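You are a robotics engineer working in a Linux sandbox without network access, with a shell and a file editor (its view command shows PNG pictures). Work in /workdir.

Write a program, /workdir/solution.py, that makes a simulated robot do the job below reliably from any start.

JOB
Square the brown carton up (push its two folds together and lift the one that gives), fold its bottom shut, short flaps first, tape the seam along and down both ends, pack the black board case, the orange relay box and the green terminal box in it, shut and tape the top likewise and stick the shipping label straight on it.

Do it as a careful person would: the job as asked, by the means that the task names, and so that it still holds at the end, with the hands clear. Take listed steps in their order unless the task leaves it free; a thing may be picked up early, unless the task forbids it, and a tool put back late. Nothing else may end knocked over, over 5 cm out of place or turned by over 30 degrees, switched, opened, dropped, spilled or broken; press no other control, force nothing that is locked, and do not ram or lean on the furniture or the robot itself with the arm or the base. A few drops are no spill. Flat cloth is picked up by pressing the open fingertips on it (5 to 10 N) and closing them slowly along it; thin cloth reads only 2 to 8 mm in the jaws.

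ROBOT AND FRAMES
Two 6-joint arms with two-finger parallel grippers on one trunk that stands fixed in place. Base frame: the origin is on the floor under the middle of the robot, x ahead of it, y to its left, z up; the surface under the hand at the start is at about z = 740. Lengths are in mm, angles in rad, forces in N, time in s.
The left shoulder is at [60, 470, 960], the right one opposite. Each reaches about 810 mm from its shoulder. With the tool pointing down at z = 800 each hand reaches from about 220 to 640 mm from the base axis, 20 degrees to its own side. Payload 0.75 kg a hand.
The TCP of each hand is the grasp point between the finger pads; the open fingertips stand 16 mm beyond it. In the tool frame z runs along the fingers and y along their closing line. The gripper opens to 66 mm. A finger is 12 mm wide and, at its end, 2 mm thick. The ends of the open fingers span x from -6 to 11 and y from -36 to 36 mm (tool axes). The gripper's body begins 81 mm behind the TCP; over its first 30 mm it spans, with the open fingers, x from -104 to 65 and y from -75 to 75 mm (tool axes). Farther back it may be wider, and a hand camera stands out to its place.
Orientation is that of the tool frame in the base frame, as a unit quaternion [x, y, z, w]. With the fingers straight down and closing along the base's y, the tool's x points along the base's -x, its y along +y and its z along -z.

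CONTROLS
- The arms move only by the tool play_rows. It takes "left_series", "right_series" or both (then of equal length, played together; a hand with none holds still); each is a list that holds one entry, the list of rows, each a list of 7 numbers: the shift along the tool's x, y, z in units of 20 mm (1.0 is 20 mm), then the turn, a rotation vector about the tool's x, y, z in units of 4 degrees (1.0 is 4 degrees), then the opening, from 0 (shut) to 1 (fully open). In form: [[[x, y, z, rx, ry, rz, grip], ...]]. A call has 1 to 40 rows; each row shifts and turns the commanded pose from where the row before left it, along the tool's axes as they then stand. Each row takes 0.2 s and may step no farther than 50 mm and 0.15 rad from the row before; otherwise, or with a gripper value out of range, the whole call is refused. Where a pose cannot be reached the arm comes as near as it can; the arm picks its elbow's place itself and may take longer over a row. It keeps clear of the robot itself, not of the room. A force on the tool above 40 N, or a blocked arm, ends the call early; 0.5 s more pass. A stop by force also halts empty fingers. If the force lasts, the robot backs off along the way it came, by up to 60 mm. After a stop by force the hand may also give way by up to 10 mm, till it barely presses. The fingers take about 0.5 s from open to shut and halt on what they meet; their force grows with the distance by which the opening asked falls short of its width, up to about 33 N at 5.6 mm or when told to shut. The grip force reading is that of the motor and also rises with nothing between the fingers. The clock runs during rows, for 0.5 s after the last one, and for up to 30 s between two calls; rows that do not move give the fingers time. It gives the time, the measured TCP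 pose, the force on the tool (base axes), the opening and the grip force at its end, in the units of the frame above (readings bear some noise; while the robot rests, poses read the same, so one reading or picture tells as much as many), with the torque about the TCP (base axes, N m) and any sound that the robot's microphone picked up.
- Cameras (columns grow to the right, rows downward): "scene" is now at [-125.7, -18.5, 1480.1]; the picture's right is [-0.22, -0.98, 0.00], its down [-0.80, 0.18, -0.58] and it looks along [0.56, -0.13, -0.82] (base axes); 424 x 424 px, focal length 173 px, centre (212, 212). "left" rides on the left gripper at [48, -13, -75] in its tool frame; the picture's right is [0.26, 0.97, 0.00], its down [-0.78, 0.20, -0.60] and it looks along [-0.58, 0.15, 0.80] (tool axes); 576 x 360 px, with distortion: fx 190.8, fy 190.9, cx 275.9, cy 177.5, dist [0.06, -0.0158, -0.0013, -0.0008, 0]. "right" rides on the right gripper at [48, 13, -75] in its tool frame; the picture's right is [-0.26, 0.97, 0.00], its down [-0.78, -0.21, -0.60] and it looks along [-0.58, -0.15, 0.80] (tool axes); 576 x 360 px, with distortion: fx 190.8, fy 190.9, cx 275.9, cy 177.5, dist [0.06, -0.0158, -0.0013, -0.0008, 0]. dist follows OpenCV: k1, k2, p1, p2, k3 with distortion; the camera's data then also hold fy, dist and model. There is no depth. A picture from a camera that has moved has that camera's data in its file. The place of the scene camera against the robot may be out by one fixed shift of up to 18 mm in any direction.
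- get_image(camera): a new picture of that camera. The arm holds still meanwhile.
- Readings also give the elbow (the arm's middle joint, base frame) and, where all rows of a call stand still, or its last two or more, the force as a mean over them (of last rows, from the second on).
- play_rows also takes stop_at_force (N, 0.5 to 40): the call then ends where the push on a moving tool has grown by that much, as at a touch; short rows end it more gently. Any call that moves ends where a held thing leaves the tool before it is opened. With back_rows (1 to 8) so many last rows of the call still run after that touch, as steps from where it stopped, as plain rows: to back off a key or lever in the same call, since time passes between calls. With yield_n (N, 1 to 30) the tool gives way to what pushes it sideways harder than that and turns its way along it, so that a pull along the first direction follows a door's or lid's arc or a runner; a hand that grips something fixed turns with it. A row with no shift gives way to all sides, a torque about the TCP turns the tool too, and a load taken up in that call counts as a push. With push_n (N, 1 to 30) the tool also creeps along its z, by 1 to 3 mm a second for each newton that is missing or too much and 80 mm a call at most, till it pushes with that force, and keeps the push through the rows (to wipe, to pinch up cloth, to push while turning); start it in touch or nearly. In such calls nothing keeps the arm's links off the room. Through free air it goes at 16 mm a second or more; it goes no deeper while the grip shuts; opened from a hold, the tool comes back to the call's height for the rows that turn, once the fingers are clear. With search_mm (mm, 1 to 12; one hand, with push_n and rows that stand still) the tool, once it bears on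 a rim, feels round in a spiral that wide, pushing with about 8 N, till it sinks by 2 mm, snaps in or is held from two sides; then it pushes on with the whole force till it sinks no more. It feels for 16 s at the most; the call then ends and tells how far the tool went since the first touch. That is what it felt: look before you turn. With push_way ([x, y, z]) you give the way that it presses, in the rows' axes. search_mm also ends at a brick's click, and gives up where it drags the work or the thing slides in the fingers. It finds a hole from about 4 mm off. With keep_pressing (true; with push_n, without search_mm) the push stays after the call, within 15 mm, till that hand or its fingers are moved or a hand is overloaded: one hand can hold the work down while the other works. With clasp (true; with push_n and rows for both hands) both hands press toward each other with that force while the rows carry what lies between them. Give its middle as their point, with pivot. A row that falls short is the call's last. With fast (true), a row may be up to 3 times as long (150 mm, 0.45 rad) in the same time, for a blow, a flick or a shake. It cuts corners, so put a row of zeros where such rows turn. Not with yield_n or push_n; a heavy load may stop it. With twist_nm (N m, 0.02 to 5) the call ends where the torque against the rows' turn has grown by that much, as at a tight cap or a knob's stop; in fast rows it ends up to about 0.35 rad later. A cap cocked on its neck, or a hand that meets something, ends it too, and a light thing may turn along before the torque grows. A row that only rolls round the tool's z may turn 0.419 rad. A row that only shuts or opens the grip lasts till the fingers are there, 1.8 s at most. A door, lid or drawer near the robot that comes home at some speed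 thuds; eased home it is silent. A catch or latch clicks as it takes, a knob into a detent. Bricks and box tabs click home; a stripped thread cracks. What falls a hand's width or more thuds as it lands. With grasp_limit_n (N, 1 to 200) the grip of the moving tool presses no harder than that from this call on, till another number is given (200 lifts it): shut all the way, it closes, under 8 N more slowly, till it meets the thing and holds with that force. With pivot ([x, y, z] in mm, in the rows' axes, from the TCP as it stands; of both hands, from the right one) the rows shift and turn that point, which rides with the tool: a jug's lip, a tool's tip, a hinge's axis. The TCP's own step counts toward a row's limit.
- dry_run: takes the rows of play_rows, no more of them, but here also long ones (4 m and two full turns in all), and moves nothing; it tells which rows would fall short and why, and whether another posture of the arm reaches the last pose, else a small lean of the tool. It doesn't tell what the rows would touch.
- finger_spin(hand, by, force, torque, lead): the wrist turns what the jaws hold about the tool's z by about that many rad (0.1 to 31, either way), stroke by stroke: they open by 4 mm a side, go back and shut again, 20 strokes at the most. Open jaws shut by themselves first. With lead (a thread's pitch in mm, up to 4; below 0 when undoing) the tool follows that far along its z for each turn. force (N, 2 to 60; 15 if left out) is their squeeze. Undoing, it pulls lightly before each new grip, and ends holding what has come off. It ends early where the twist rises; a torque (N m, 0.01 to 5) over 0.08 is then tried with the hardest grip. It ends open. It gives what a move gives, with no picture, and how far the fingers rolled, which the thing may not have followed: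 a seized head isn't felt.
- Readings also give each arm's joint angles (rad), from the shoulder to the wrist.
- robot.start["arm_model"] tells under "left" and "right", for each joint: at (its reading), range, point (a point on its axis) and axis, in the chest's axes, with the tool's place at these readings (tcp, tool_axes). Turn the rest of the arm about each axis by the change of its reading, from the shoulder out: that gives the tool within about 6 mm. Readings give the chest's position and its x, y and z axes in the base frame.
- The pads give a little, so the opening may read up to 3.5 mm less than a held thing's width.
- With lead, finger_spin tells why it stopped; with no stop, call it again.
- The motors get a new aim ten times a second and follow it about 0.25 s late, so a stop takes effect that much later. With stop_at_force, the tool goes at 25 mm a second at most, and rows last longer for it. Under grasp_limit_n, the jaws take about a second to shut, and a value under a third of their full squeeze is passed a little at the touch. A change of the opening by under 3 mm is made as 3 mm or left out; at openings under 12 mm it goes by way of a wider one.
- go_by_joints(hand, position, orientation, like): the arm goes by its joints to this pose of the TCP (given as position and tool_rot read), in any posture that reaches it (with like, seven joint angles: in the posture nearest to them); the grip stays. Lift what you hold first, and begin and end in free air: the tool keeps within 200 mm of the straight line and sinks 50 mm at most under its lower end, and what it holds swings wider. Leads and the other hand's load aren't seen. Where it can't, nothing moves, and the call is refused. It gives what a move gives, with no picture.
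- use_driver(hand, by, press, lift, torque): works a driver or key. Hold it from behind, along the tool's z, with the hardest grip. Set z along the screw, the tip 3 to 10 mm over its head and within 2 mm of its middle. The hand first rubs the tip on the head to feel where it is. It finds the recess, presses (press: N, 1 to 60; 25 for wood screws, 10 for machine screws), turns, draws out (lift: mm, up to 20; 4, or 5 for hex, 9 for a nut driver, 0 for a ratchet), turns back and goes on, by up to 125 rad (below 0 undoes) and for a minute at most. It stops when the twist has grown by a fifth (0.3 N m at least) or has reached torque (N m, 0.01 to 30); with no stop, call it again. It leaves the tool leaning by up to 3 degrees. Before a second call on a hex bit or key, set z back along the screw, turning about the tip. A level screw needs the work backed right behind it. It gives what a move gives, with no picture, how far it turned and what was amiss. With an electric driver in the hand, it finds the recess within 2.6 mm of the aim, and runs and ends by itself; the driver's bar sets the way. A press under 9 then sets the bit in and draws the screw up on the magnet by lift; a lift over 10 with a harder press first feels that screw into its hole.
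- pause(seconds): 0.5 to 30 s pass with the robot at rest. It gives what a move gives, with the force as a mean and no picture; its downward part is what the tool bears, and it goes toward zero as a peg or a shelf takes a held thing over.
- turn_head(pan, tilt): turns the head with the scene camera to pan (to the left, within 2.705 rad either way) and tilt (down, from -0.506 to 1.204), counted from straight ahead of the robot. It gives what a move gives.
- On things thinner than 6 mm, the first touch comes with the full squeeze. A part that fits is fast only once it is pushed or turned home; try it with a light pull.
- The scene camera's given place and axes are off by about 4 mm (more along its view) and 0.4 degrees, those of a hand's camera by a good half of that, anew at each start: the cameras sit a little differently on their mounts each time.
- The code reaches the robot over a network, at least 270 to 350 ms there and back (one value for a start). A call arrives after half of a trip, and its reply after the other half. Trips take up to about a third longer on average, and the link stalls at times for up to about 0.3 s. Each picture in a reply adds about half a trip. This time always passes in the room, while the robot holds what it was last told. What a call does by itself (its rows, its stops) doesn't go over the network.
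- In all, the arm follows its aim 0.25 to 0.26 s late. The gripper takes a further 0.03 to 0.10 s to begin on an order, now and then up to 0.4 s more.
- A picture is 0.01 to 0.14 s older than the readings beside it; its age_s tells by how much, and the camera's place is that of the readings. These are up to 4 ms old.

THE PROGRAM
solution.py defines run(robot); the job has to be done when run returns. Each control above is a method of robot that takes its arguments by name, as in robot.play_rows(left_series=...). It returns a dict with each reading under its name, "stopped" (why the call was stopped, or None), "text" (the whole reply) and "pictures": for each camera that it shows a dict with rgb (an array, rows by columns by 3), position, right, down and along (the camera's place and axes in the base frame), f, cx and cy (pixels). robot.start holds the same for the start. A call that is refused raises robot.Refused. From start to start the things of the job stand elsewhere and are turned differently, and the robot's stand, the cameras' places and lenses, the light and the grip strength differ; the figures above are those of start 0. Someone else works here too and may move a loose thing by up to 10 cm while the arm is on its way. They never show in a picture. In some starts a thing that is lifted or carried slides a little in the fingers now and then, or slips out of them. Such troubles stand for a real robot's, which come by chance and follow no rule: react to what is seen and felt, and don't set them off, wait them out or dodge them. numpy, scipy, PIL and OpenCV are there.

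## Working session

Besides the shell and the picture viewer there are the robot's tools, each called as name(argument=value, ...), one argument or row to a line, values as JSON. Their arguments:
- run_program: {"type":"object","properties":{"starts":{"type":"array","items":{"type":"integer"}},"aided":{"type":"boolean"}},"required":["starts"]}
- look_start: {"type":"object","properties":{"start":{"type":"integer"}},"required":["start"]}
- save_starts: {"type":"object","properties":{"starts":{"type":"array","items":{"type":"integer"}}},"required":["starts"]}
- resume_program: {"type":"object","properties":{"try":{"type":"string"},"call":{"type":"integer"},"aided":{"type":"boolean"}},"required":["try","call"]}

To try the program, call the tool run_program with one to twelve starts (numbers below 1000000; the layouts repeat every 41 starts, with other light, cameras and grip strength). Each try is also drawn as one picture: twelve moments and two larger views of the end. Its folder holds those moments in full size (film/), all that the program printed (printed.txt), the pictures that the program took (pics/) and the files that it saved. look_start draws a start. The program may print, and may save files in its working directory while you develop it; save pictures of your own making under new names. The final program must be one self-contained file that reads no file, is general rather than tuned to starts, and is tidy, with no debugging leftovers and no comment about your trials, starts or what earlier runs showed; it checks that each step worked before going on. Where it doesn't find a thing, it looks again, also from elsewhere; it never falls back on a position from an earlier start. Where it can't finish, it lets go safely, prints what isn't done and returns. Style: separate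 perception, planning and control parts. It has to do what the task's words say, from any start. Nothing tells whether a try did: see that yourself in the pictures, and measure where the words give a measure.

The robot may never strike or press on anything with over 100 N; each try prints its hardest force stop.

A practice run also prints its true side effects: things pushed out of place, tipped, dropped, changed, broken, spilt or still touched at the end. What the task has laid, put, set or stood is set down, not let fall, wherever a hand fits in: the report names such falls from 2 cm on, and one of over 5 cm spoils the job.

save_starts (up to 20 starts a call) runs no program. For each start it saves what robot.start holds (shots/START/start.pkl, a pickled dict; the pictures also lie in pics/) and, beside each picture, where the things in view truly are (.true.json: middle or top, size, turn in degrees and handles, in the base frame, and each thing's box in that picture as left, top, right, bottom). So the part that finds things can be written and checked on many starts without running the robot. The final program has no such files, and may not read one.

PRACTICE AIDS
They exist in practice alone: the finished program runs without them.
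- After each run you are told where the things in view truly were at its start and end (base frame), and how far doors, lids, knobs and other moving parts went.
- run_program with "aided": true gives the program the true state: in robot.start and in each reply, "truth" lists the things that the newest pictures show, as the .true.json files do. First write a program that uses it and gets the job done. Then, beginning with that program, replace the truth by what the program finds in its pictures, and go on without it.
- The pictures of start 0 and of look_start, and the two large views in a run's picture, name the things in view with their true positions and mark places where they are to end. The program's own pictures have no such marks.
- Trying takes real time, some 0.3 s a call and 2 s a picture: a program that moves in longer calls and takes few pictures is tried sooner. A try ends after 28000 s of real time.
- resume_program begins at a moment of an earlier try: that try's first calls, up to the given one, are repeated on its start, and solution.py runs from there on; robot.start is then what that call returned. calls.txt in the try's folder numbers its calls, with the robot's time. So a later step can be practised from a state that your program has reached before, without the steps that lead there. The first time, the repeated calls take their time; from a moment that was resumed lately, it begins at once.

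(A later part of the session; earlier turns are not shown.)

```bash
cd /workdir && cat src/control.py src/hands.py src/eyes.py src/carton.py; cat mk; cat tr
```

```text
# ---------------------------------------------------------------- control: the soft arms
SAG = np.radians(vec(0, 0.15, 0.125, 0.42, 0.1, 0))         # rad a joint gives per N m of the arm's weight
DRAG = np.radians(vec(0.09, 0.15, 0.35, 0.18, 0.2, 0.22))   # rad a joint trails its aim, by friction
LOAD_DRAG = np.radians(vec(0, 0.088, 0, 0, 0, 0))           # and that much more per N m
GIVE = np.radians(vec(0.75, 0.22, 0.14, 0.55, 0.3, 0))      # rad a joint gives per N m of a push


class Arm:
    """One arm: where it truly is, and what must be commanded to bring it to a true pose."""

    def __init__(self, hand, reading):
        self.hand = hand
        self.zero = np.zeros(6)        # the true joint angles less the read ones
        self.trim = np.zeros(6)        # the learnt rest of the tracking error
        self.read(reading)
        self.opening = min(OPEN, self.gap)
        self.stand()

    def read(self, reading):
        self.q_read = np.delete(np.array(reading[self.hand + "_joint angles"], float), 2)
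        self.gap = reading[self.hand + "_finger_gap"]

    def stand(self):
        """Take the place where the arm stands for its goal; what the robot aims at is then only roughly known."""
        self.goal, self.push = self.q, NO_PUSH
        self.heading = np.zeros(6)     # the way each joint last went
        self.aim, self.exact = tool_pose(self.hand, self.q_read), False

    def calibrate(self, zero):
        self.goal, self.zero = self.goal + zero - self.zero, zero

    @property
    def q(self):
        return self.q_read + self.zero

    @property
    def pose(self):
        return tool_pose(self.hand, self.q)

    @property
    def target(self):
        return tool_pose(self.hand, self.goal)

    def holds(self, width):
        return max(width / 3, width - 5) < self.gap < width + 5

    def command(self, q, push):
        """Take q as the next goal, pushing with that force there, and give the pose to command for it."""
        self.heading = np.clip(self.heading + (q - self.goal) / np.radians(0.15), -1, 1)
        self.goal, self.push = q, push
        torques = weight_torques(self.hand, q)
        lead = (DRAG + LOAD_DRAG * np.abs(torques)) * self.heading - SAG * torques - self.trim
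        lead += GIVE * joint_torques(self.hand, q, [(5, self.target @ (12 * Z), push)])
        return tool_pose(self.hand, q - self.zero + lead)

    def learn(self):
        """Take the present miss into the trim, so that the next command makes it good."""
        miss = self.q - self.goal
        large = np.abs(miss) > np.radians(0.07)
        self.trim = np.clip(self.trim + miss * large, -0.06, 0.06)
        self.heading = np.where(large, -np.sign(miss), self.heading)


class Rig:
    """Both arms and the cameras."""

    def __init__(self, robot):
        self.robot = robot
        self.arms = {hand: Arm(hand, robot.start) for hand in HANDS}
        self.mounts = dict.fromkeys(HANDS + ("scene",), Pose())     # a camera's true pose in the frame given for it
        self.gains = dict.fromkeys(self.mounts, np.ones(3))         # what undoes a camera's colour cast
        self.heard = ""

    def call(self, name, **arguments):
        try:
            reply = getattr(self.robot, name)(**arguments)
        except self.robot.Refused as refusal:
            raise Trouble(f"{name} was refused: {refusal}") from None
        self.heard += str(reply.get("heard", ""))
        if "left_position" in reply:
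            for arm in self.arms.values():
                arm.read(reply)
        if reply.get("stopped") or "short by" in reply["text"]:
            for hand, arm in self.arms.items():
                if hand + "_series" in arguments or arguments.get("hand") == hand:
                    arm.stand()
            raise Trouble(f"a move ended early: {reply.get('stopped') or 'it was out of reach'}")
        return reply

    def look(self, camera):
        picture = self.call("get_image", camera=camera)["pictures"][camera]
        return View(picture, self.mounts[camera], self.arms.get(camera), self.gains[camera])

    def play(self, paths, rest=0):
        """Run equally long lists of (joint angles, opening, push), easing into the end, and rest for some rows."""
        aims = [[(self.arms[hand].command(q, push), opening) for q, opening, push in path] for hand, path in paths.items()]
        arms, steps, rows = [self.arms[hand] for hand in paths], list(zip(*aims)), {hand: [] for hand in paths}
        for step in steps:
            size = np.max([vec(*arm.aim.gap(pose)) / (48, 8.2) for arm, (pose, _) in zip(arms, step)])
            shares = [1 / left for left in range(int(size) + 1, 0, -1)]
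            if step is steps[-1]:
                shares[-1:] = [0.55, 0.67] * int(size > 0.03) + [1] * (1 + rest)
            for arm, (pose, opening) in zip(arms, step):
                for share in shares:
                    via = arm.aim.toward(pose, share)
                    shift = arm.aim.inv() @ via
                    rows[arm.hand].append(np.r_[shift.p / 20, np.degrees(rotvec(shift.R)) / 4, opening / OPEN].round(9).tolist())
                    arm.aim, arm.opening = via, opening
        for first in range(0, len(rows[arms[0].hand]), 40):
            self.call("play_rows", **{hand + "_series": [series[first:first + 40]] for hand, series in rows.items()})

    def move(self, left=None, right=None, pace=20, turn=5, rest=0, settle=0, holds=None, within=np.inf):
        """Go in straight lines through waypoints, at most pace mm and turn degrees a row.

        A waypoint is a pose, an opening, a force to push with, or a tuple of these. Then the hands may settle;
        they have to end within so many mm of their goals; and holds is the width of what the right hand, or else
        the left one, has to have in its fingers."""
        ways, paths = {}, {}
        for arm, way in zip(self.arms.values(), (left, right)):
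            if way is not None:
                now = (arm.target, arm.opening, arm.push)
                ways[arm.hand], paths[arm.hand] = [now] + waypoints(way, *now), [(arm.goal,)]
        for i in range(max(map(len, ways.values())) - 1):
            legs = {hand: (way[min(i, len(way) - 1)], way[min(i + 1, len(way) - 1)]) for hand, way in ways.items()}
            count = 1 + int(np.max([vec(*a[0].gap(b[0]), np.linalg.norm(b[2] - a[2])) / (pace, turn, 3)
                                    for a, b in legs.values()]) - 1e-3)
            for hand, ((start, _, before), (end, opening, push)) in legs.items():
                for share in np.arange(1, count + 1) / count:
                    q = solve_arm(hand, start.toward(end, share), paths[hand][-1][0])
                    if joint_room(q) < 0:
                        raise Trouble(f"the {hand} arm cannot reach {end.p.round()}")
                    paths[hand].append((q, opening, before + share * (push - before)))
        self.play({hand: path[1:] for hand, path in paths.items()}, rest)
        if settle:
            self.settle(*ways, height=settle)
        for arm in map(self.arms.get, ways):
            if arm.pose.gap(arm.target)[0] > within:
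                raise Trouble(f"the {arm.hand} hand is held up")
        holder = self.arms[list(ways)[-1]]
        if holds and not holder.holds(holds):
            raise Trouble(f"the {holder.hand} fingers read {holder.gap:.0f} mm instead of {holds:.0f} mm")

    def settle(self, *hands, height=1.5):
        """Make good what the soft joints fall short of the goal; only in free air."""
        for _ in range(3):
            off = [arm for arm in map(self.arms.get, hands)
                   if (vec(*arm.pose.gap(arm.target), abs(arm.pose.p[2] - arm.target.p[2])) > (1.5, 0.75, height)).any()]
            for arm in off:
                arm.learn()
            if off:
                self.play({arm.hand: [(arm.goal, arm.opening, arm.push)] for arm in off})

    def swing(self, hand, way, rest=0):
        """Go by the joints through a list of joint angles; rows cannot pass a straight wrist."""
        arm = self.arms[hand]
        arm.trim = np.zeros(6)
        self.play({hand: [(q, arm.opening, NO_PUSH) for a, b in zip([arm.goal] + way, way)
                          for q in np.linspace(a, b, int(np.abs((b - a) * JOINT_PACE).max()) + 2)[1:]]}, rest)

    def jump(self, hand, q):
        """Go to nearby joint angles by the robot's own way; after that, its aim is known exactly."""
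        arm = self.arms[hand]
        moved = copy.copy(arm)
        aim = moved.command(q, NO_PUSH)
        self.call("go_by_joints", hand=hand, position=aim.p.tolist(), orientation=Rotation.from_matrix(aim.R).as_quat().tolist(),
                  like=np.insert(q - arm.zero, 2, 0).tolist())
        arm.goal, arm.heading, arm.push, arm.aim, arm.exact = q, moved.heading, NO_PUSH, aim, True
# ---------------------------------------------------------------- control: moving through the room
LOW_THINGS = block((200, -1500, 600), (1100, 600, BENCH + 60))          # what may lie on the bench unseen
FAR_THINGS = block((600, -1500, 600), (1100, 600, BENCH + 270))         # and stand at its back


class Hands:
    """Takes the arms through plans, and through free air to where those begin."""

    def __init__(self, rig, world):
        self.rig, self.world, self.arms = rig, world, rig.arms

    def obstacles(self, hand):
        other = self.arms["left" if hand == "right" else "right"]
        return (FURNITURE + [LOW_THINGS, self.world.map.leaflet if self.world.map else FAR_THINGS] + self.world.blocks()
                + arm_blocks(other.hand, other.goal, other.gap) + self.world.load(other.hand, other.target))

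    def travel(self, hand, q, margin=25, rest=0):
        arm, blocks = self.arms[hand], self.obstacles(hand)
        skin = np.vstack([hand_points(arm.gap)] + [points_on([item]) for item in self.world.load(hand, Pose())])
        if arm.goal[4] * q[4] < 0:
            self.rig.swing(hand, find_route(hand, arm.goal, hub(arm.goal), skin, blocks, margin))
            self.rig.jump(hand, hub(q))
        self.rig.swing(hand, find_route(hand, arm.goal, q, skin, blocks, margin), rest)

    def park(self, *hands):
        for arm in map(self.arms.get, hands):
            if not np.allclose(arm.goal, PARK, atol=0.1):
                self.travel(arm.hand, PARK, 40)
            if not arm.exact:
                self.rig.jump(arm.hand, PARK + 0.05 * np.eye(6)[4])

    def approach(self, plan, hands=HANDS):
        """Bring the hands to where a plan begins, in postures that last through it."""
        hands = [hand for hand in hands if course(plan[:1], hand)]
        for hand in hands:
            path, room = follow_plan(hand, plan, self.arms[hand].goal[4] * (hand in self.world.loads))
            opening = course(plan, hand)[0][1]
            if room <= 0:
                raise Trouble(f"the {hand} arm cannot reach all the way")
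            if hand not in self.world.loads and opening != self.arms[hand].opening:
                self.rig.move(**{hand: opening})
            self.travel(hand, path[0])
        self.rig.settle(*hands)

    def perform(self, plan):
        for stage in plan:
            self.rig.move(**stage)

    def run(self, plan):
        self.approach(plan)
        self.perform(plan[1:])

    def point_camera(self, hand, points, eye):
        """Show some points to a free hand's camera, from near that eye; whether that can be done."""
        q = viewpoint(hand, self.arms[hand].goal, points, eye, self.obstacles(hand))
        if q is not None:
            self.rig.move(**{hand: OPEN})
            self.travel(hand, q, rest=1)
        return q is not None

    def back_off(self, hand, mm=60):
        """Stop pushing, open the fingers a little if they hold something, and draw the hand back."""
        arm = self.arms[hand]
        if arm.gap > arm.opening + 1:
            self.rig.move(**{hand: (arm.gap + 27, NO_PUSH)}, rest=1)
        self.world.loads.pop(hand, None)
        ways = ([arm.pose.backed(15 * share), arm.pose.backed(mm * share).shifted(mm * (1 - share) * Z)] for share in (1, 0.5, 0))
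        way, _ = choose(ways, lambda way: joint_room(solve_arm(hand, way[-1], arm.goal)), 0.02)
        self.rig.move(**{hand: [(way[0], NO_PUSH), way[1]]}, pace=10)
# ---------------------------------------------------------------- control: looking
class Eyes:
    """Takes pictures and keeps what is known of the bench up to date with them."""

    def __init__(self, rig, world):
        self.rig, self.world = rig, world

    def seeing(self, view, *wanted):
        """The view, knowing that the arms and all known things but the wanted ones may stand in its way."""
        view = copy.copy(view)
        view.hidden = self.world.blocks(*wanted)
        for hand, arm in self.rig.arms.items():
            view.hidden += finger_blocks(arm.pose, arm.gap) if hand == view.camera else arm_blocks(hand, arm.q, arm.gap)
            view.hidden += self.world.load(hand, arm.pose, *wanted)
        return view

    def views(self, cameras, *wanted):
        return [self.seeing(self.rig.look(camera), *wanted) for camera in cameras]

    def flat_carton(self, view):
        """Search a view of the whole bench for the flat carton."""
        carton, likeness = search_carton(self.seeing(view, Carton), Carton(np.zeros(3)), *WHOLE_BENCH, np.arange(-180, 0, 8.0))
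        if likeness > 0.55:
            self.world.carton = carton
        return likeness > 0.55

    def calibrate(self, views):
        """Learn the joints' zeros and the cameras' mounts and colours from views of the flat carton, and which way round it lies."""
        parts, flat, agreements = calibrate(views, self.world.carton)
        close = [view for view in views if view.camera != "scene"]
        if slot_darkness(close, other_way_round(flat)) > slot_darkness(close, flat):
            parts, flat, agreements = calibrate(views, other_way_round(flat))
        if np.percentile(agreements, 15) < 0.5:
            raise Trouble("the views of the flat carton do not agree")
        for camera, (zero, self.rig.mounts[camera]) in parts.items():
            self.rig.gains[camera] = self.rig.gains[camera] * white_balance([view for view in views if view.camera == camera], flat)
            if camera in HANDS:
                self.rig.arms[camera].calibrate(zero)
        self.world.carton = flat

    def bench(self):
        self.world.map = BenchMap(*self.views(["scene"]), points_on(self.world.blocks(Carton)))

    def carton(self, view, guesses, give=5.0):
        """Find the carton in a view, near one of the states that it may be in; the first is the likeliest."""
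        view = self.seeing(view, Carton)

        def fits():
            first, *others = (fit_carton([view], guess, give) for guess in guesses)
            yield max([first] + [fit for fit in others if fit[1] > first[1] + 0.04], key=lambda fit: fit[1])
            for guess in guesses:
                start, _ = search_carton(view, guess, guess.place[:2], NEARBY, guess.place[2] + np.arange(-48, 49, 8))
                yield fit_carton([view], start, give)

        (carton, _), agree = choose(fits(), lambda fit: fit[1], 0.72)
        if agree > 0.58:
            self.world.carton = carton
        return agree > 0.58

    def thing(self, view, *shapes):
        """Find a thing, in the likest of these shapes, on the bench in a view: near where it was, else anywhere."""
        view, places, bench = self.seeing(view, *shapes), self.world.places, self.world.map
        regions = [(places[shape].p[:2], NEARBY) for shape in shapes if shape in places] + BENCH_PARTS
        finds = (max(((*search_thing(view, shape, *region), shape) for shape in shapes), key=lambda find: find[1]) for region in regions)
        found, likeness = choose((find for find in finds if not bench or bench.free(find[0].p[None]) > -10), lambda find: find[1], 0.82)
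        if likeness > 0.75:
            pose, _, shape = found
            fitted, agree = fit_thing([view], shape, pose)
            for other in shapes:
                places.pop(other, None)
            places[shape] = fitted if agree > 0.5 else pose
        return likeness > 0.75

    def closely(self, shape, hand):
        """Whether a hand's camera shows a thing about where it was; it is then known more exactly."""
        pose, agree = fit_thing(self.views([hand], shape), shape, self.world.places[shape])
        if agree > 0.45:
            self.world.places[shape] = pose
        return agree > 0.45

    def gun_grip(self):
        """The right tool's pose on the gun in its fingers."""
        own = self.rig.look("right").coarse()
        grip, agree = fit_gun_grip(self.views(["scene", "left"], GUN) + [own], self.rig.arms["right"].pose, self.world.loads["right"][1])
        if agree > 0.35:
            self.world.loads["right"] = GUN, grip
        return self.world.loads["right"][1]

    def share(self, camera, points, paint, *wanted):
        return share_of(*self.views([camera], *wanted), points, paint)
# ---------------------------------------------------------------- models: the carton
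BENCH = 740.0                                  # height of the bench top
LENGTH, WIDTH, HEIGHT, BOARD, FLAP = 220.0, 150.0, 96.0, 3.2, 76.0
SUNK = 3.6                                     # a short flap's crease lies that much below a long flap's
FRONT, RIGHT, BACK, LEFT = range(4)
LYING, BOTTOM_UP, UPRIGHT = 0.0, HEIGHT / 2 + FLAP, (HEIGHT + BOARD) / 2       # standing, its middle is that high
OPEN_FLAPS, SHUT_FLAPS = (0.0,) * 4, (90.0,) * 4
WALL_AXES = np.column_stack([-X, Z, Y])


def resting(x, y, turn):
    return Pose((x, y, BENCH), rot(Z, turn))


def place_of(pose):
    """x, y and turn of a pose."""
    return vec(*pose.p[:2], np.degrees(np.arctan2(pose.R[1, 0], pose.R[0, 0])))


@dataclasses.dataclass
class Carton:
    """The carton. Its pose lies in its middle: x to the right wall, y to the back wall, z to the upper flaps.

    Lying, it rests on its front wall, whose middle is the place, and its bottom flaps are the upper ones.
    angle is that of the front left corner. A flap's angle is 0 when open and 90 when shut."""
    place: np.ndarray
    stance: float = LYING
    angle: float = 2.0
    upper: tuple = OPEN_FLAPS

    def __post_init__(self):
        self.pose = resting(*self.place) @ Pose(self.stance * Z)
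        if self.stance == LYING:
            self.pose = self.pose @ Pose(BOARD * Z, rot(X, 90)) @ Pose(WIDTH / 2 * rot(Z, self.angle)[:, 0])
        self.top = self.pose @ Pose(UPRIGHT * Z)

    def but(self, **changes):
        return dataclasses.replace(self, **changes)

    def wall(self, side):
        """The middle of a wall: x along its creases, y to its upper flap, z inward."""
        middle = WIDTH / 2 * rot(Z, self.angle)[:, 0] if side in (FRONT, BACK) else LENGTH / 2 * X
        heading = 180 * (side // 2) + self.angle * (side % 2)
        return self.pose @ Pose(middle if side in (RIGHT, BACK) else -middle, rot(Z, heading) @ WALL_AXES) @ Pose(-BOARD / 2 * Z)

    def flap(self, side, fold, end=1):
        """The middle of the crease of an upper flap (end 1) or a lower one (-1), with the wall's axes folded along."""
        return self.wall(side) @ Pose(end * (HEIGHT / 2 - SUNK * (side % 2)) * Y, rot(X, end * fold))

    def blocks(self):
        """The twelve panels: wall, upper flap and lower flap of each side."""
        blocks = []
        for side, span in enumerate((LENGTH, WIDTH) * 2):
            blocks.append((self.wall(side), vec(span / 2, HEIGHT / 2 - SUNK * (side % 2), BOARD / 2)))
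            for end, fold in ((1, self.upper[side]), (-1, 90 * (self.stance == UPRIGHT))):
                blocks.append((self.flap(side, fold, end) @ Pose(end * FLAP / 2 * Y), vec(span / 2 - 3, FLAP / 2, BOARD / 2)))
        return blocks

    def painted(self):
        return {"card": self.blocks()}
#!/usr/bin/env python3
"""mk [RUN STEP [CALL]] [stop=N] [exp=file] | mk final"""
import sys,os,subprocess,time
os.chdir('/workdir'); a=[x for x in sys.argv[1:] if '=' not in x]; k=dict(x.split('=') for x in sys.argv[1:] if '=' in x)
text='\n\n'.join(open('src/%s.py'%f).read() for f in open('src/ORDER').read().split())
if a!=['final']:
    text+='\n\n'+open('src/dev.py').read()+(open(k['exp']).read() if 'exp' in k else ''); args=''
    if a:
        g={}; exec(compile(text,'x','exec'),g); d=os.path.basename(g['run_dir'](a[0]))
        n=[r[1] for r in g['records'](d) if r[0]=='step' and r[2]==int(a[1])][-1]
        args=',%r,%s,%s'%(d,a[1],a[2] if len(a)>2 else n); print('resume',d,'call',a[2] if len(a)>2 else n)
    text+='\ndef run(robot): dev_run(robot%s,stop=%s)\n'%(args,k.get('stop'))
open('solution.py','w').write(text); compile(text,'solution.py','exec'); print(time.strftime('%T'),len(text.split('\n')),'lines')
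#!/usr/bin/env python3
"""tr RUN: troubles of each start, compactly"""
import sys,glob,re,itertools
for d in sorted(glob.glob('/workdir/runs/%03d_*'%int(sys.argv[1])),key=lambda d:int(d.split('start')[1])):
    try: L=open(d+'/log.txt').read().split('\n')
    except FileNotFoundError: L=open(glob.glob(d+'/**/log.txt',recursive=True)[0]).read().split('\n')
    step=n='?'; o=[]; at=''
    for l in L:
        if m:=re.match(r'@(\d+)',l): step=m[1]
        if m:=re.match(r'!?[#*](\d+)',l): n=m[1]
        if l.startswith('! at'): at=' < '.join(x.split(':')[0] for x in l[5:].split(' < ') if x.split(':')[0] not in('move','play','perform','run','swing','travel'))[:28]
        if l.startswith('! Trouble'): o.append((step,n,l[11:].replace('a move ended early: ','')[:52]+(' ['+at+']' if at else ''))); at=''
        if 'Traceback' in l: o.append((step,n,'CRASH'))
    done=any('packed, taped' in l for l in L)
    print(d.split('start')[1],'OK' if done else 'FAIL',L[-2].split(',')[1].strip() if len(L)>1 and ',' in L[-2] else '','; '.join('@%s#%s %s'%(k[0],','.join(x[1] for x in g),k[1]) for k,g in itertools.groupby(o,lambda x:(x[0],x[2]))))
```

```bash
cd /workdir && cat src/dev.py | head -170; ls v; cat v/flaps.py
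```

```text
# ---------------------------------------------------------------- dev only
import pickle, glob, os, io, time, traceback, builtins
np.set_printoptions(precision=1,suppress=True,linewidth=200)
SHAPES={s.name:s for s in (FEEDER,GUN,LABEL)}|{n+'+'*i:s for n,ss in BOXES.items() for i,s in enumerate(ss)}
TRUE_NAME={GUN:'blue tape gun'}
class _P(pickle.Pickler):
    def persistent_id(s,o):
        if isinstance(o,Shape): return ('shape',[k for k,s in SHAPES.items() if s is o][0])
        if isinstance(o,type) and o.__name__ in ('Pose','Carton','Arm','BenchMap','Layout','World'): return ('class',o.__name__)
class _U(pickle.Unpickler):
    def persistent_load(s,k): return SHAPES[k[1]] if k[0]=='shape' else globals()[k[1]]
def dumps(o): f=io.BytesIO(); _P(f,4).dump(o); return f.getvalue()
def loads(b): return _U(io.BytesIO(b)).load()
def snapshot(job,full=True):
    rest={k:v for k,v in job.__dict__.items() if k not in ('rig','eyes','hands','world','left','right') and not callable(v) and (full or k!='layout')}
    return dumps(({h:a.__dict__ for h,a in job.rig.arms.items()},(job.rig.mounts,job.rig.gains),job.world,rest))
def restore(job,b):
    arms,m,world,rest=loads(b)
    if isinstance(m,dict): job.rig.mounts=m
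    else: job.rig.mounts,job.rig.gains=m
    for h in HANDS: job.rig.arms[h].__dict__.update(arms[h])
    job.world.__dict__.update(world.__dict__); job.__dict__.update(rest)
    if job.layout: job.layout.world=job.world
def run_dir(run):
    ds=glob.glob('/workdir/runs/*'); num=lambda d:int(os.path.basename(d).split('_')[0])
    if '_' in run and not run.startswith('_'): a,b=run.split('_'); return [d for d in ds if num(d)==int(a) and d.endswith('_start'+b.replace('start',''))][0]
    if run.startswith('_'): ds=[d for d in ds if d.endswith('_start'+run[1:])]
    elif run!='last': ds=[d for d in ds if num(d)==int(run)]
    return max(ds,key=num)
def records(run,upto=10**9):
    """all records of a run, with those of the runs it was resumed from"""
    f=open(run_dir(run)+'/calls.pkl','rb')
    try:
        while 1:
            r=pickle.load(f)
            if r[0]=='parent': yield from records(r[2],min(upto,r[1]))
            elif r[1]>upto: return
            else: yield r
    except (EOFError,pickle.UnpicklingError): pass
LOG=None
SNAP=lambda n,job:False
def log(*a): builtins.print(*a,file=LOG,flush=True)
I_=lambda v:'('+' '.join('%.0f'%x for x in v)+')'
class Tap:
    def __init__(s,robot,start,old={},n=0):
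        s.robot,s.start,s.old,s.n=robot,start,old,n; s.Refused=robot.Refused if robot else RuntimeError
        s.out=open('calls.pkl','wb') if robot else open(os.devnull,'wb'); s.warned=False; s.reply=None
    def put(s,*r): pickle.dump(r,s.out); s.out.flush()
    def snap(s,cams=('scene','left','right')):
        if s.robot is None or s.n+1 in s.old: return
        for c in cams: r=s.robot.get_image(camera=c); s.n+=1; s.put('call',s.n,'get_image',dict(camera=c,auto=True),r)
        log('!#%d auto pictures'%s.n)
    def __getattr__(s,name):
        def f(**kw):
            s.reply=None
            while s.n+1 in s.old and s.old[s.n+1][1].get('auto'): s.n+=1; s.put('call',s.n,*s.old[s.n])
            s.live=s.n+1 not in s.old
            if s.n+1 in s.old:
                n0,k0,r=s.old.pop(s.n+1) if s.robot else s.old[s.n+1]
                if n0!=name or k0.get('camera')!=kw.get('camera'): raise SystemExit('replay: call %d is %s, was %s'%(s.n+1,name,n0))
                for k in kw:
                    if not s.warned and k.endswith('series') and (k not in k0 or np.shape(kw[k])!=np.shape(k0[k]) or np.abs(np.array(kw[k])-k0[k]).max()>.02): log('! replay differs from call',s.n+1); s.warned=True
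                kw=k0
            elif s.robot is None: raise SystemExit('end of record')
            else: r=getattr(s.robot,name)(**kw)
            s.n+=1; s.put('call',s.n,name,kw,r); s.reply=r
            return r
        return f
def true_carton(T,seen):
    A=[];B=[]
    for n,v in (('front bottom flap',-X),('front top flap',X),('back bottom flap',X),('back top flap',-X),('left wall',-Y),('back wall',-Y)):
        n='brown carton '+n
        if n in seen: A.append(v); B.append(T[n]['axis'])
    if 'brown carton' not in seen or len(A)<2 or np.linalg.matrix_rank(A)<2: return None
    R=Rotation.align_vectors(B,A)[0].as_matrix(); th=T['brown carton left wall']['now']; F=Pose(vec(*T['brown carton']['centre'])+1.6*R[:,2],R)
    return F,Pose(F@vec(75*np.cos(np.radians(th)),0,75*np.sin(np.radians(th))),R),th
def instrument(job,tap):
    rig,eyes,W=job.rig,job.eyes,job.world; T={}; said={}; S=dict(seen=set(),t=0)
    def state():
        o=''
        for n in sorted(S['seen']):
            t=T[n]
            if 'now' in t and n not in('brown carton back wall','brown carton right wall') and abs(t['now']-said.get(n,0))>(1.5 if 'wall' in n else 3): said[n]=t['now']; o+=' '+''.join(w[0] for w in n.split()[2:-1]).upper()+('w=%.0f' if 'wall' in n else '=%.0f')%t['now']
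            if 'now' not in t and 'centre' in t and 'yaw' in t:
                v=np.r_[t['centre'],t['yaw'],t.get('tilt',0)]
                if np.abs(v-said.get(n,0)).max()>2.5 and not (n=='blue tape gun' and 'right' in W.loads): o+=' |%s %s y%d t%s'%(n.split()[-1 if n[:2] in('br','sh','la') or 'gun' in n else 0],I_(t['centre']),t['yaw'],t.get('tilt')); said[n]=v
        return o
    call0=rig.call
    def call(name,**kw):
        targets={h:a.target for h,a in rig.arms.items()}
        try: return call0(name,**kw)
        finally:
            r=tap.reply
            if r:
                for t in r.get('truth') or []: T[t['name']]=t
                S['seen']={t['name'] for t in r.get('truth') or []}; S['t']=r.get('time_s',S['t'])
                extra=[l for l in r['text'].split('\n') if not l.startswith(('time_s','left_','right_','chest','head','left joints','right joints','stops so far','stopped in'))] if name!='get_image' else []
                o='#%d'%tap.n+(' '+kw['camera'] if name=='get_image' else ' J' if name!='play_rows' else '')
                for h,a in rig.arms.items():
                    if h+'_series' in kw or kw.get('hand')==h:
                        m=a.pose; o+=' %s%s e%s%.0f'%(h[0].upper(),I_(m.p),I_(m.p-targets[h].p),m.gap(targets[h])[1])+(' F%s'%I_(r[h+'_wrist_force']) if a.push.any() or r['stopped'] else '')+(' g%.1f'%a.gap if a.gap>a.opening+.8 else '')
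                log(('!' if extra or r['stopped'] else '')+o+state(),*[e[:160] for e in extra],(r['stopped'] or '')[:70])
                if name=='play_rows' and (r['stopped'] or len(next(iter(kw.values()))[0])<40 and any(h+'_series' in kw and a.pose.gap(targets[h])[0]>20 for h,a in rig.arms.items())) or SNAP(tap.n,job): tap.snap()
    rig.call=call
    def told(name,args,r):
        if name in('carton','flat_carton','calibrate'):
            c=W.carton; o='' if c is None else '%s %s a%.0f %s'%({LYING:'ly',BOTTOM_UP:'bu',UPRIGHT:'up'}[c.stance],I_(c.place),c.angle,I_(c.upper)); t=true_carton(T,S['seen'])
            if t and c: F,B,th=t; o+=' err%s a%.0f'%(I_(np.r_[(c.pose.p-B.p),wrap(c.place[2]-place_of(B)[2])]),th)
            if name=='calibrate': o+=' '+' '.join(I_(10*np.degrees(a.zero)) for a in rig.arms.values())+I_(rig.mounts['scene'].p)
            return o
        if name in('thing','closely'):
            shs=[a for a in args if isinstance(a,Shape)]; sh=([s for s in shs if s in W.places]+shs)[0]; p=W.places.get(sh); n=TRUE_NAME.get(sh,sh.name); o=sh.name.split()[0]+(str(BOXES[sh.name].index(sh) or '') if isinstance(sh,Box) else '')
            if p: o+=I_(place_of(p))
            if p and n in S['seen']: d=place_of(p)-vec(*T[n]['centre'][:2],T[n]['yaw']+90*(sh is FEEDER)); d[2]=wrap(d[2],sh.period); o+=' err'+I_(d)
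            return o
        if name=='gun_grip': d=r.inv()@GUN_GRIP; return I_(d.p)+I_(np.degrees(rotvec(d.R)))
        if name=='bench': return 'near %.0f left %.0f leaflet %s'%(W.map.near,W.map.left,I_(W.map.leaflet[0].p))
        return ' '.join(a for a in args if isinstance(a,str))
    scores=[]
    def scored(name):
        g=globals()[name]; g=getattr(g,'plain',g)
        def w(*a,**k): r=g(*a,**k); scores.append('%s%.2f'%(name[0],r[1])); return r
        w.plain=g; globals()[name]=w
    for name in ('search','fit_carton','fit_thing','fit_gun_grip'): scored(name)
    def watch(name):
        g=getattr(eyes,name)
        def w(*a,**k):
            n0=tap.n; before=snapshot(job,False); t0=time.process_time(); scores.clear(); r=g(*a,**k)
            tap.put('eye',tap.n,name,n0,dumps(([x.camera if isinstance(x,View) else None if name=='calibrate' else x for x in a],k)),before,snapshot(job,False),bool(a) and isinstance(a[0],View))
            log('*%d %s'%(tap.n,name),told(name,a,r),'' if r is True or r is None or isinstance(r,Pose) else 'NO' if r is False or r is np.False_ else '' if r is np.True_ else np.round(r,2) if np.ndim(r)==0 and not isinstance(r,Carton) else '',*scores,'%.0fs'%(time.process_time()-t0) if time.process_time()-t0>2 else ''); return r
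        setattr(eyes,name,w)
    for name in vars(Eyes):
        if name not in('seeing','views') and not name.startswith('_'): watch(name)
    def say(*a): log('!',*a)
    globals()['print']=say; job.T,job.S=(lambda:T),(lambda:S)
    return S
def dev_run(robot,run=None,step=0,call=None,stop=None,tap=None):
    """run from the beginning of a step of an earlier try, replaying up to call"""
    global LOG
    LOG=open('log.txt','w') if robot else None
    state=None
    if run:
        old={}
        for r in records(run,call if call is not None else 10**9):
            if r[0]=='start': start=r[2]
            if r[0]=='step' and r[2]==step: n,state=r[1],r[3]; old={}; 
            if r[0]=='call' and state and (call is not None or robot is None): old[r[1]]=r[2:]
        tap=Tap(robot,start,old,n); tap.put('parent',n,run)
    else: tap=Tap(robot,robot.start); tap.put('start',0,robot.start)
    job=Job(tap); S=instrument(job,tap)
    if state: restore(job,state)
    steps=job.steps()
    def marked(i,what,f):
        first=[True]
        def w():
            if first: first.pop(); tap.put('step',tap.n,i,snapshot(job))
            log('@%d %s (#%d, %.0f s, cpu %.0f)'%(i,what,tap.n,S['t'],time.process_time()))
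            if i==stop: raise SystemExit
            try: f()
            except Trouble:
                log('! at',' < '.join('%s:%d'%(x.name,x.lineno) for x in traceback.extract_tb(__import__('sys').exc_info()[2])[::-1] if x.name not in('w','call'))[:170]); raise
            if i==1: log('* layout',*(I_(getattr(job.layout,k)) for k in('flat','work','pack')))
        return what,w
    job.steps=lambda:[marked(i,*s) for i,s in enumerate(steps)][step:]
    try: globals().get('experiment',Job.run)(job)
    except SystemExit as e: log('! exit',e)
    except Exception: log('!',traceback.format_exc()); raise
    log('@end (#%d, %.0f s, cpu %.0f)'%(tap.n,S['t'],time.process_time()))
    return job
a.png
a1.py
a2.py
a3.py
a4.py
a5.py
a6.py
aud
audit.py
b.png
c2.py
c3.py
c4.py
c5.py
cal_016_start17.pkl
cal_016_start34.pkl
calls.py
cam.py
d1.py
d2.py
d3.py
dry.py
ds.py
dsl.py
ed.py
fit0.py
fit1.py
flaps.py
gunlog.py
kin_fit.py
lay.py
lay2.py
layouts.pkl
lib.py
mklay.py
mont.py
parts17.pkl
parts34.pkl
q1.py
q2.py
q3.py
q4.py
q5.py
show.py
t1.py
t10.py
t11.py
t12.py
t13.py
t14.py
t15.py
t2.py
t3.py
t4.py
t5.py
t6.py
t7.py
t8.py
t9.py
tapeview.py
top.py
track.py
track2.py
track3.py
truth.py
weak.py
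weak2.py
zoom.py
"""flaps.py RUN...: true flap angles before/after the first push on the front flap"""
import sys; sys.path.insert(0,'/workdir/v')
from lib import *
import os,re
for run in sys.argv[1:]:
  for d in sorted(glob.glob('/workdir/runs/%03d_*'%int(run))):
    name=os.path.basename(d); L=open(d+'/log.txt').read().split('\n'); step=None; marks=[]
    for i,l in enumerate(L):
        if l.startswith('@'): step=l.split()[0]
        if (m:=re.match(r'\*(\d+) carton (bu|up) .*\(-?\d+ (?:7|8|9)\d (?:2|3|4)\d 9\d\)',l)) and step in('@4','@11'):
            nxt=[k for k in L[i:i+12] if re.match(r'!?#\d+ L.*F\(.*R.*F\(',k)]
            if nxt: marks.append((int(m[1]),int(re.search(r'\d+',nxt[0])[0]),m[2],re.findall(r'F\([^)]*\)',nxt[0])[1]))
    if not marks: continue
    T={}; at={}; want={n for m in marks for n in m[:2]}
    for r in records(name):
        if r[0]=='call':
            for t in r[4].get('truth') or []: T[t['name']]=t
            if r[1] in want: at[r[1]]={k[13:]:t['now'] for k,t in T.items() if 'now' in t}
            if r[1]>max(want): break
    for a,b,st,F in marks:
        w='bottom' if st=='bu' else 'top'; f=lambda n:' '.join('%s=%5.1f'%(s[0],at[n].get(s+' %s flap'%w,-1)) for s in('left','right','back','front'))+' Lw=%.1f'%at[n]['left wall']
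        print('%-12s'%name,st,a,f(a),'->',f(b),F)
```

```bash
cd /workdir && ./lg 76_4 2>/dev/null | grep -v "auto pic" | awk '/^@4/{p=1} /^@5/{p=0} p' | cut -c1-260 | head -60
```

```text
@4 fold its bottom shut (#168, 395 s, cpu 28)
#169 scene
*169 carton bu (389 -172 -65) a85 (-3 2 3 2) err(7 2 -2 0) a85 f0.91
#170 scene
*170 carton bu (389 -172 -65) a85 (-3 2 3 2) err(7 2 -2 0) a85 f0.92
#171 L(322 497 1269) e(-2 1 1)1
#172 L(389 4 970) e(-0 0 -2)0
#173 L(389 4 973) e(1 0 1)0
#174 R(474 -167 980) e(2 -4 -4)0 F(-11 -5 1) g2.4 |carton (307 -191 865) y-65 t90
#175 L(412 -48 969) e(-1 1 -3)1 F(-9 15 -1) R(472 -163 981) e(1 -0 -3)1 F(-5 -6 1) g2.4 |carton (309 -199 864) y-64 t90 LB=34 Lw=90
#176 L(425 -68 949) e(1 4 -6)1 F(-9 15 2) R(472 -164 980) e(1 -0 -4)1 F(-5 -5 2) g2.4 |carton (315 -209 864) y-64 t90 LB=66 Lw=94
#177 L(424 -74 920) e(0 -2 -0)0 F(1 -2 7) R(472 -163 980) e(1 0 -4)1 F(-1 -1 4) g2.4 |carton (307 -194 864) y-64 t90 LB=97 Lw=87
#178 L(425 -73 931) e(-0 1 1)0 F(-0 1 -5) LB=86
#179 L(425 -74 932) e(0 0 2)1 F(5 -5 0) g2.4 |carton (313 -206 865) y-64 t91 Lw=92
#180 R(472 -164 980) e(1 -0 -4)1
#181 R(491 -197 1011) e(0 1 -0)1
#182 scene
*182 carton bu (386 -167 -64) a91 (-2 1 1 92) err(6 2 -1 0) a92 f0.91
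#183 R(492 -198 1009) e(1 1 -1)0
#184 R(467 -295 972) e(1 1 -1)0
#185 R(464 -296 973) e(-1 -1 -0)0
#186 L(423 -75 935) e(-1 -1 5)1 F(0 2 0) g2.4 R(437 -249 972) e(1 -0 -1)0 F(12 -2 1) |carton (303 -191 864) y-66 t89 LB=76 Lw=87 RB=23
#187 L(414 -80 935) e(-10 -7 5)2 F(1 -2 0) g2.4 R(416 -236 958) e(6 -4 3)1 F(14 -0 4) |carton (291 -191 864) y-68 t89 RB=48
#188 L(415 -79 933) e(-10 -5 2)1 F(4 -6 0) g2.4 R(409 -229 931) e(4 5 10)2 F(3 1 18) RB=84
#189 L(411 -84 928) e(-4 -6 3)1 F(-0 1 9) g2.9 |carton (300 -195 864) y-66 t90 BB=33 LB=85 RB=98
#190 R(435 -291 985) e(1 -0 0)1
#191 scene
*191 carton bu (375 -165 -66) a88 (-1 81 36 92) err(2 3 0 1) a87 f0.80
#192 R(295 -245 981) e(2 1 -1)0
#193 R(294 -246 982) e(0 -0 0)0
#194 R(293 -245 982) e(-0 0 0)1
#195 L(410 -84 927) e(-5 -5 2)1 F(3 2 9) g2.4 R(349 -218 972) e(1 -1 -1)1 F(-9 -4 2) |carton (303 -200 864) y-66 t90 BB=37 FB=41 Lw=89 RB=86
#196 L(419 -79 931) e(-3 -4 5)1 F(-7 15 12) g2.4 BB=8
#197 L(416 -82 931) e(-6 -7 6)1 F(-6 7 11) g2.4 R(371 -210 932) e(4 -1 1)1 F(-0 0 7) FB=90 LB=90 RB=90
#198 L(418 -81 933) e(-5 -6 7)1 g2.4 R(370 -210 930) e(4 -1 -1)1 F(-3 -1 14)
#199 L(423 -77 931) e(1 -2 5)0 BB=15
#200 L(393 -26 983) e(0 -1 3)0
#201 scene
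*201 share scene lit card 1.0
#202 scene
*202 carton bu (378 -169 -65) a89 (90 90 17 92) err(6 2 0 0) a89 f0.88
#203 L(392 -25 983) e(-0 -1 4)0
#204 L(389 -97 1027) e(1 1 -2)0
#205 L(387 -99 1028) e(-1 -0 -1)0
#206 L(389 -100 1030) e(0 -1 1)0
#207 L(388 -101 992) e(-0 -2 3)1
#208 L(388 -101 992) e(-0 -2 3)1
#209 L(388 -97 984) e(-1 1 -4)1
#210 L(388 -100 992) e(-1 -1 3)0
#211 L(389 -100 989) e(1 -1 1)1
#212 L(348 -121 962) e(-8 -7 -3)1 F(6 -2 7) R(370 -210 930) e(4 -1 -1)1 F(-0 -2 13) BB=58
#213 L(343 -123 931) e(-11 -8 -0)1 F(-2 1 17) R(370 -210 930) e(4 -1 -1)1 F(-2 -2 11) BB=90
#214 L(355 -118 930) e(2 -2 -0)1 F(-1 2 24) R(371 -210 931) e(5 -1 -0)1 F(6 0 5)
#215 R(385 -264 1001) e(-1 2 1)0
#216 scene
*216 carton bu (378 -168 -66) a90 (90 90 90 92) err(7 3 0 -1) a89 f0.90
#217 scene
*217 share scene lit card 1.0
```

```bash
cd /workdir && ./lg 76_4 712 730 2>/dev/null | grep -v "auto pic" | cut -c1-220; echo; ./lg 76_0 2>/dev/null | grep -v "auto pic" | awk '/^@14/{p=1} /^@15/{p=0} p' | cut -c1-200 | tail -16; for d in runs/076_*; do grep -c "carton .* NO" $d/log.txt; done | tr '\n' ' '
```

```text
08:43:56
== 076_start4
#712 L(301 -103 858) e(0 -1 2)0
#713 L(301 -103 857) e(-0 -1 1)0 F(0 3 17)
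#714 R(416 -178 885) e(2 -1 6)1
#715 R(412 -178 872) e(-2 -1 -7)1
#716 R(414 -177 880) e(0 1 1)0
#717 R(414 -177 879) e(-0 0 1)0
#718 R(433 -222 866) e(1 -1 1)0 |carton (451 -155 790) y-69 t90 |label (411 -174 840) y-159 t0
#719 R(433 -220 867) e(1 0 2)0 |carton (455 -165 790) y-70 t90 |label (413 -183 840) y-160 t0
#720 R(433 -222 864) e(1 -1 -2)0 |carton (491 -250 790) y-75 t90 |label (449 -265 840) y-165 t0
#721 R(443 -246 924) e(-1 1 0)0
#722 L(282 -58 879) e(0 -1 1)0
#723 L(324 496 1269) e(-0 -1 1)0
#724 R(324 -498 1268) e(-1 -1 0)0
#725 scene
*725 carton up (423 -269 -75) a90 (90 90 90 90) f0.28 s0.31 f0.82
#726 scene
*726 share scene print 0.79
@15 clear the hands (#726, 1698 s, cpu 58)
! The carton is packed, taped and labelled.
@end (#726, 1698 s, cpu 58)

#873 L(339 -106 858) e(-1 -1 1)0
#874 L(339 -106 857) e(-0 -1 1)0 F(-1 3 18)
#875 R(455 -178 884) e(1 -0 6)1
#876 R(452 -178 874) e(-1 -0 -5)0
#877 R(453 -177 878) e(-1 0 -0)1
#878 R(475 -224 866) e(2 -3 1)1 |carton (498 -161 790) y-70 t90 |label (457 -175 840) y-159 t0
#879 R(474 -223 865) e(0 -3 -1)1 |carton (504 -176 790) y-72 t90 |label (463 -188 840) y-161 t0
#880 R(474 -223 866) e(1 -3 0)1
#881 R(484 -247 923) e(-0 -1 -1)1
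#882 L(320 -67 894) e(-1 -1 1)0 |label (460 -188 840) y-162 t0
#883 L(325 497 1266) e(1 1 -2)0
#884 R(324 -500 1266) e(-0 -4 -2)1
#885 scene
*885 carton up (429 -199 -72) a89 (90 90 90 90) f0.81
#886 scene
*886 share scene print 0.86
1 0 0 0 0 0 0 0 16 0 0 0 
```

```bash
cd /workdir && cat v/audit.py v/ed.py v/aud; cat src/things.py
```

```text
import sys; sys.path.insert(0,'/workdir/v')
import lib; from lib import *
import traceback
NAMES={'label feeder':FEEDER,'blue tape gun':GUN,**{n:b[0] for n,b in BOXES.items()}}
_Rig=Rig
class IdealRig(Rig):
    def __init__(s,robot): _Rig.__init__(s,robot); s.rows=0; s.worst={}; s.step=''
    def note(s,k,v):
        k=(s.step,k); s.worst[k]=min(s.worst.get(k,1e9),v)
    def play(s,paths,rest=0):
        s.heard="rip"
        for h,path in paths.items():
            a=s.arms[h]; s.rows+=(len(path)+rest+5)/len(paths); o=s.arms['left' if h=='right' else 'right']
            for q,op,push in path[::-3]:
                s.note('ease '+h,ease(q)*100)
                skin=np.vstack([hand_points(max(op,a.gap))]+[points_on([i]) for i in s.world.load(h,Pose())])
                for shape,pose in s.world.places.items():
                    if tool_pose(h,q).gap(pose)[0]<500 and shape is not s.target: s.note(shape.name.split()[0]+' '+h,clearances(h,q,skin,placed(pose,shape.hull)).min()+5)
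                if s.world.map: s.note('leaflet '+h,clearances(h,q,skin,[s.world.map.leaflet]).min()+5)
                s.note('stand '+h,clearances(h,q,skin,FURNITURE[1:]).min())
                if abs(push).max()>3: s.note('q3 '+h,np.degrees(q[2])-45)
            a.goal=a.q_read=q=path[-1][0]; a.opening=path[-1][1]; a.push=path[-1][2]
            if a.opening>0 or not getattr(a,'held',0): a.gap=a.opening; a.held=0
    def move(s,holds=None,**k):
        if holds: a=s.arms['right' if k.get('right') is not None else 'left']; a.held=a.gap=holds
        _Rig.move(s,holds=holds,**k)
    def jump(s,h,q): a=s.arms[h]; a.goal=a.q_read=q; a.exact=True; s.rows+=10
    def look(s,c): s.rows+=3
class IdealEyes(Eyes):
    def views(s,*a): return []
    def flat_carton(s,v): s.world.carton=Carton(s.flat); return True
    def calibrate(s,v): pass
    def bench(s):
        S=s.S; hid=s.world.blocks()
        for h in HANDS: hid+=arm_blocks(h,np.delete(np.array(S[h+'_joint angles']),2),66)
        v=View(S["pictures"]["scene"]); v.hidden=hid; s.world.map=BenchMap(v,points_on(s.world.blocks(Carton)))
    def carton(s,v,guesses,give=5): s.world.carton=guesses[0]; return True
    def thing(s,v,shape,*a):
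        if shape not in s.world.places: s.world.places[shape]=s.true[shape]
        return True
    def closely(s,shape,h): s.rig.target=shape; return True
    def gun_grip(s): return GUN_GRIP
    def share(s,cam,pts,paint,*a):
        if paint=="lit tape": return 1.*(s.world.carton.stance==BOTTOM_UP)
        if paint=="print" and cam=="scene": s.lab=getattr(s,"lab",-1)+1; return s.lab
        return 1
LAY=pickle.load(open('/workdir/v/layouts.pkl','rb'))
Rig,Eyes=IdealRig,IdealEyes
def layout_of(n):
    flat,P=LAY[n][:2]; return None,{sh:resting(*P[sh.name]) for sh in NAMES.values()},flat
def plot(job,cloud=None):
    W=job.world; im=np.full((600,1300,3),255,np.uint8); px=lambda p:np.c_[400-p[:,1],780-p[:,0]].astype(np.int32)
    def poly(b,c):
        for pose,half in b: cv2.polylines(im,[cv2.convexHull(px(pose@(CORNERS*half)))],True,c,1)
    if job.layout:
        for p in job.layout.taken if cloud is None else cloud:
            if p[2]<830: cv2.circle(im,tuple(map(int,px(p[None])[0])),2,(255,0,0) if p[2]<785 else (255,190,190),-1)
    poly(W.blocks(),(0,0,0)); poly([W.map.leaflet],(0,0,255)); cv2.polylines(im,[px(vec(W.map.near,W.map.left,0)+np.array([(600,0,0),(0,0,0),(0,-1400,0.)]))],False,(0,160,0),2)
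    return cv2.resize(im,None,fx=.5,fy=.5,interpolation=cv2.INTER_AREA)
def audit(n,verbose=False,skip_cal=True):
    S=start(n); T,true,flat=layout_of(n)
    for shape in NAMES.values():
        if shape not in true: print(n,'missing',shape.name); true[shape]=resting(600,300,0) if shape is not GUN else resting(470,-600,0)
    lib.Rig,lib.Eyes=IdealRig,IdealEyes; lib.print=lambda *a:None
    job=Job(types.SimpleNamespace(start=S)); rig=job.rig; rig.world=job.world; rig.target=None; e=job.eyes; e.S,e.T,e.true,e.flat=S,T,true,flat
    ev=[]; t0=time.time()
    def spy(o,name,f):
        g=getattr(o,name)
        def w(*a,**k): r=g(*a,**k); ev.append(f(r,*a)); return r
        setattr(o,name,w)
    I=lambda v:'(%s)'%' '.join('%.0f'%x for x in v)
    spy(job,'set_box_down',lambda r,h,b,g:'%s:%s%s'%(b.name[0],h[0].upper(),I(place_of(g))))
    spy(job,'grasp_gun',lambda r,p:'G'+I(place_of(job.world.places[GUN]))+(str(job.gun_roll) if len(r)==6 else 's'))
    spy(job.hands,'park',lambda *a:setattr(rig,'target',None) or '')
    for name,step in job.steps():
        rig.step=name.split()[0]+name[-3:]; t1=time.time()
        try:
            if skip_cal and name.startswith('find the carton'): job.hands.park(*HANDS); e.flat_carton(None)
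            else:
                if 'label' in name: rig.target=FEEDER
                step()
        except Trouble as tr:
            ev.append('FAIL %s: %s'%(name,tr))
            if verbose: traceback.print_exc()
            break
        if name.startswith('find the other'):
            L=job.layout; ev.append(' '.join(k+I(getattr(L,k)) for k,d in (('flat',FLAT_SPOT),('work',WORK_SPOT),('pack',PACK_SPOT)) if (getattr(L,k)!=d).any()))
            spy(L,'choose_nudge',lambda r,b:(setattr(rig,'target',b),'N%s:%s%s'%(b.name[0],list(r[0][0])[0][0],I(place_of(r[1]))))[1]); spy(L,'choose_drag',lambda r,f:'D'+''.join(h[0] for h in HANDS if h in r[0][0]))
        if verbose: print(name,'%.1f s cpu'%(time.time()-t1),rig.rows/5)
    print(n,I(flat),'%.0fs cpu%.0f'%(rig.rows/5,time.time()-t0),*[x for x,_ in itertools.groupby(x for x in ev if x)],'|',*['%s/%s=%.0f'%(*k,v) for k,v in rig.worst.items() if v<(3 if not verbose else 15) and k[1]!="stand right"],flush=True)
    return job
if __name__=='__main__':
    ims=[plot(audit(int(n),len(sys.argv)==2)) for n in sys.argv[1:]]
    if len(ims)<9: tile(ims,min(2,len(ims)))
def sub(f,*pairs):
    p='/workdir/src/%s.py'%f; s=open(p).read()
    for a,b in zip(pairs[::2],pairs[1::2]):
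        assert s.count(a)==1,(f,s.count(a),a); s=s.replace(a,b)
    open(p,'w').write(s)
def redef(f,head,new):
    """replace the def/class that begins with head (with its indentation) by new"""
    import re
    p='/workdir/src/%s.py'%f; s=open(p).read(); assert s.count('\n'+head)==1,(f,head,s.count('\n'+head)); i=s.index('\n'+head)+1; ind=len(head)-len(head.lstrip())
    m=re.search(r'\n+(?= {0,%d}\S)'%ind,s[i:]); j=i+m.start() if m else len(s.rstrip('\n'))
    s=s[:i]+new.strip('\n')+s[j:] if new else s[:i].rstrip('\n')+s[j:]
    open(p,'w').write(s)
#!/bin/bash
cd /workdir; n=$#; h=$(( (n+1)/2 ))
(timeout 560 python3 v/audit.py ${@:1:$h} > /tmp/a1.txt 2>&1 & [ $n -gt 1 ] && timeout 560 python3 v/audit.py ${@:$((h+1))} > /tmp/a2.txt 2>&1; wait)
cat /tmp/a1.txt /tmp/a2.txt | sed -E 's/ [bog]:L\(3[2-6][05] -[35][05] (155|-25)\)//g; s/G\([^)]*\)(s|[0-9]+)/G\1/g; s/ (Gs )?G12//g; s/ Gs \|/ |/' | cut -c1-260
# ---------------------------------------------------------------- models: the other things
def block(low, high):
    """A block is the pose of its middle and half its size."""
    low, high = np.array(low, float), np.array(high, float)
    return Pose((low + high) / 2), (high - low) / 2


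def disc(x, y, radius, low, high, count):
    """Blocks that together make an upright cylinder."""
    half = vec(radius, radius * np.tan(np.pi / 2 / count), (high - low) / 2)
    return [(Pose((x, y, (low + high) / 2), rot(Z, 180 * k / count)), half) for k in range(count)]


def placed(pose, blocks):
    return [(pose @ place, half) for place, half in blocks]


def lattice(*ranges):
    return np.array(list(itertools.product(*(np.linspace(*r) for r in ranges))))


def points_on(blocks, spacing=40):
    return np.vstack([pose @ lattice(*((-h, h, int(2 * h / spacing) + 2) for h in half)) for pose, half in blocks])


class Shape:
    """A rigid thing: a few blocks that hold it, and its blocks by their paint. Its origin lies on the bench when it rests."""

    def __init__(self, name, period, hull, **parts):
        self.name, self.period, self.hull, self.parts = name, period, hull, parts
        self.size = np.ptp(points_on(hull), axis=0)

    def painted(self, pose):
        return {paint: placed(pose, blocks) for paint, blocks in self.parts.items()}


class Box(Shape):
    """A small box as it lies one way up; printed is the outward axis of its printed face, if that can show."""

    def __init__(self, name, paint, size, printed=None):
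        self.paint, middle = paint, size[2] / 2 * Z
        body, face = [(Pose(middle), size / 2)], []
        if printed is not None:
            face = [(Pose(middle + printed * size / 2), size * vec(0.43, 0.39, 0.39) * (1 - printed))]
        super().__init__(name, 360 if printed is Y else 180, body, **{paint: body}, print=face)


def ways_to_lie(name, paint, length, width, height):
    """A box's shapes: with its print up, as it ought to lie, and the others in which it may land from a fall."""
    flat, on_side = vec(length, width, height), vec(length, height, width)
    return [Box(name, paint, *lie) for lie in ((flat, Z), (flat,), (on_side, Y), (on_side,))]


BOXES = {name: ways_to_lie(name, *looks) for name, *looks in (
    ("black board case", "black", 120, 54, 26), ("orange relay box", "orange", 82, 50, 34), ("green terminal box", "green", 72, 46, 30))}
LABEL = Shape("shipping label", 180, [block((-57, -38, 0), (57, 38, 0))], white=[block((-57, -38, 0), (57, 38, 0))])
LABEL_ON_FEEDER = Pose((-27, 0, 74.5))         # x runs from the label's free end into the feeder
FEEDER = Shape("label feeder", 360, [block((-59, -60, 0), (59, 60, 75)), block((-86, -38, 55), (-59, 38, 75))],
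               black=[block((-51, -59, 0), (56, 59, 72))], white=placed(LABEL_ON_FEEDER, LABEL.hull))
GUN = Shape("tape gun", 360, [block((-152, -28, 12), (-20, -5, 45)), block((-35, -45, 0), (93, 64, 56)),
                              block((93, -63, 0), (154, 10, 56))],
            steel=[block((-35, -36, 0), (110, -15, 3)), block((95, -63, 0), (154, -30, 3))],
            tape=disc(39.4, 10.6, 53, 4.5, 53.5, 12), hub=disc(39.4, 10.6, 35, 54, 55, 4), roller=disc(141, -50, 13, 4.5, 53.5, 2),
            blue=[(Pose((-85, -16.4, 28.5)), vec(65, 11, 16) - cut) for cut in ((1, 3, 0), (1, 0, 3))])
ROLLER = vec(141, -50, 29)                     # the middle of the gun's roller
GUN_GRIP = Pose((-55, -17, 20), axes(-Z, x=X))  # the tool's pose on the gun
```

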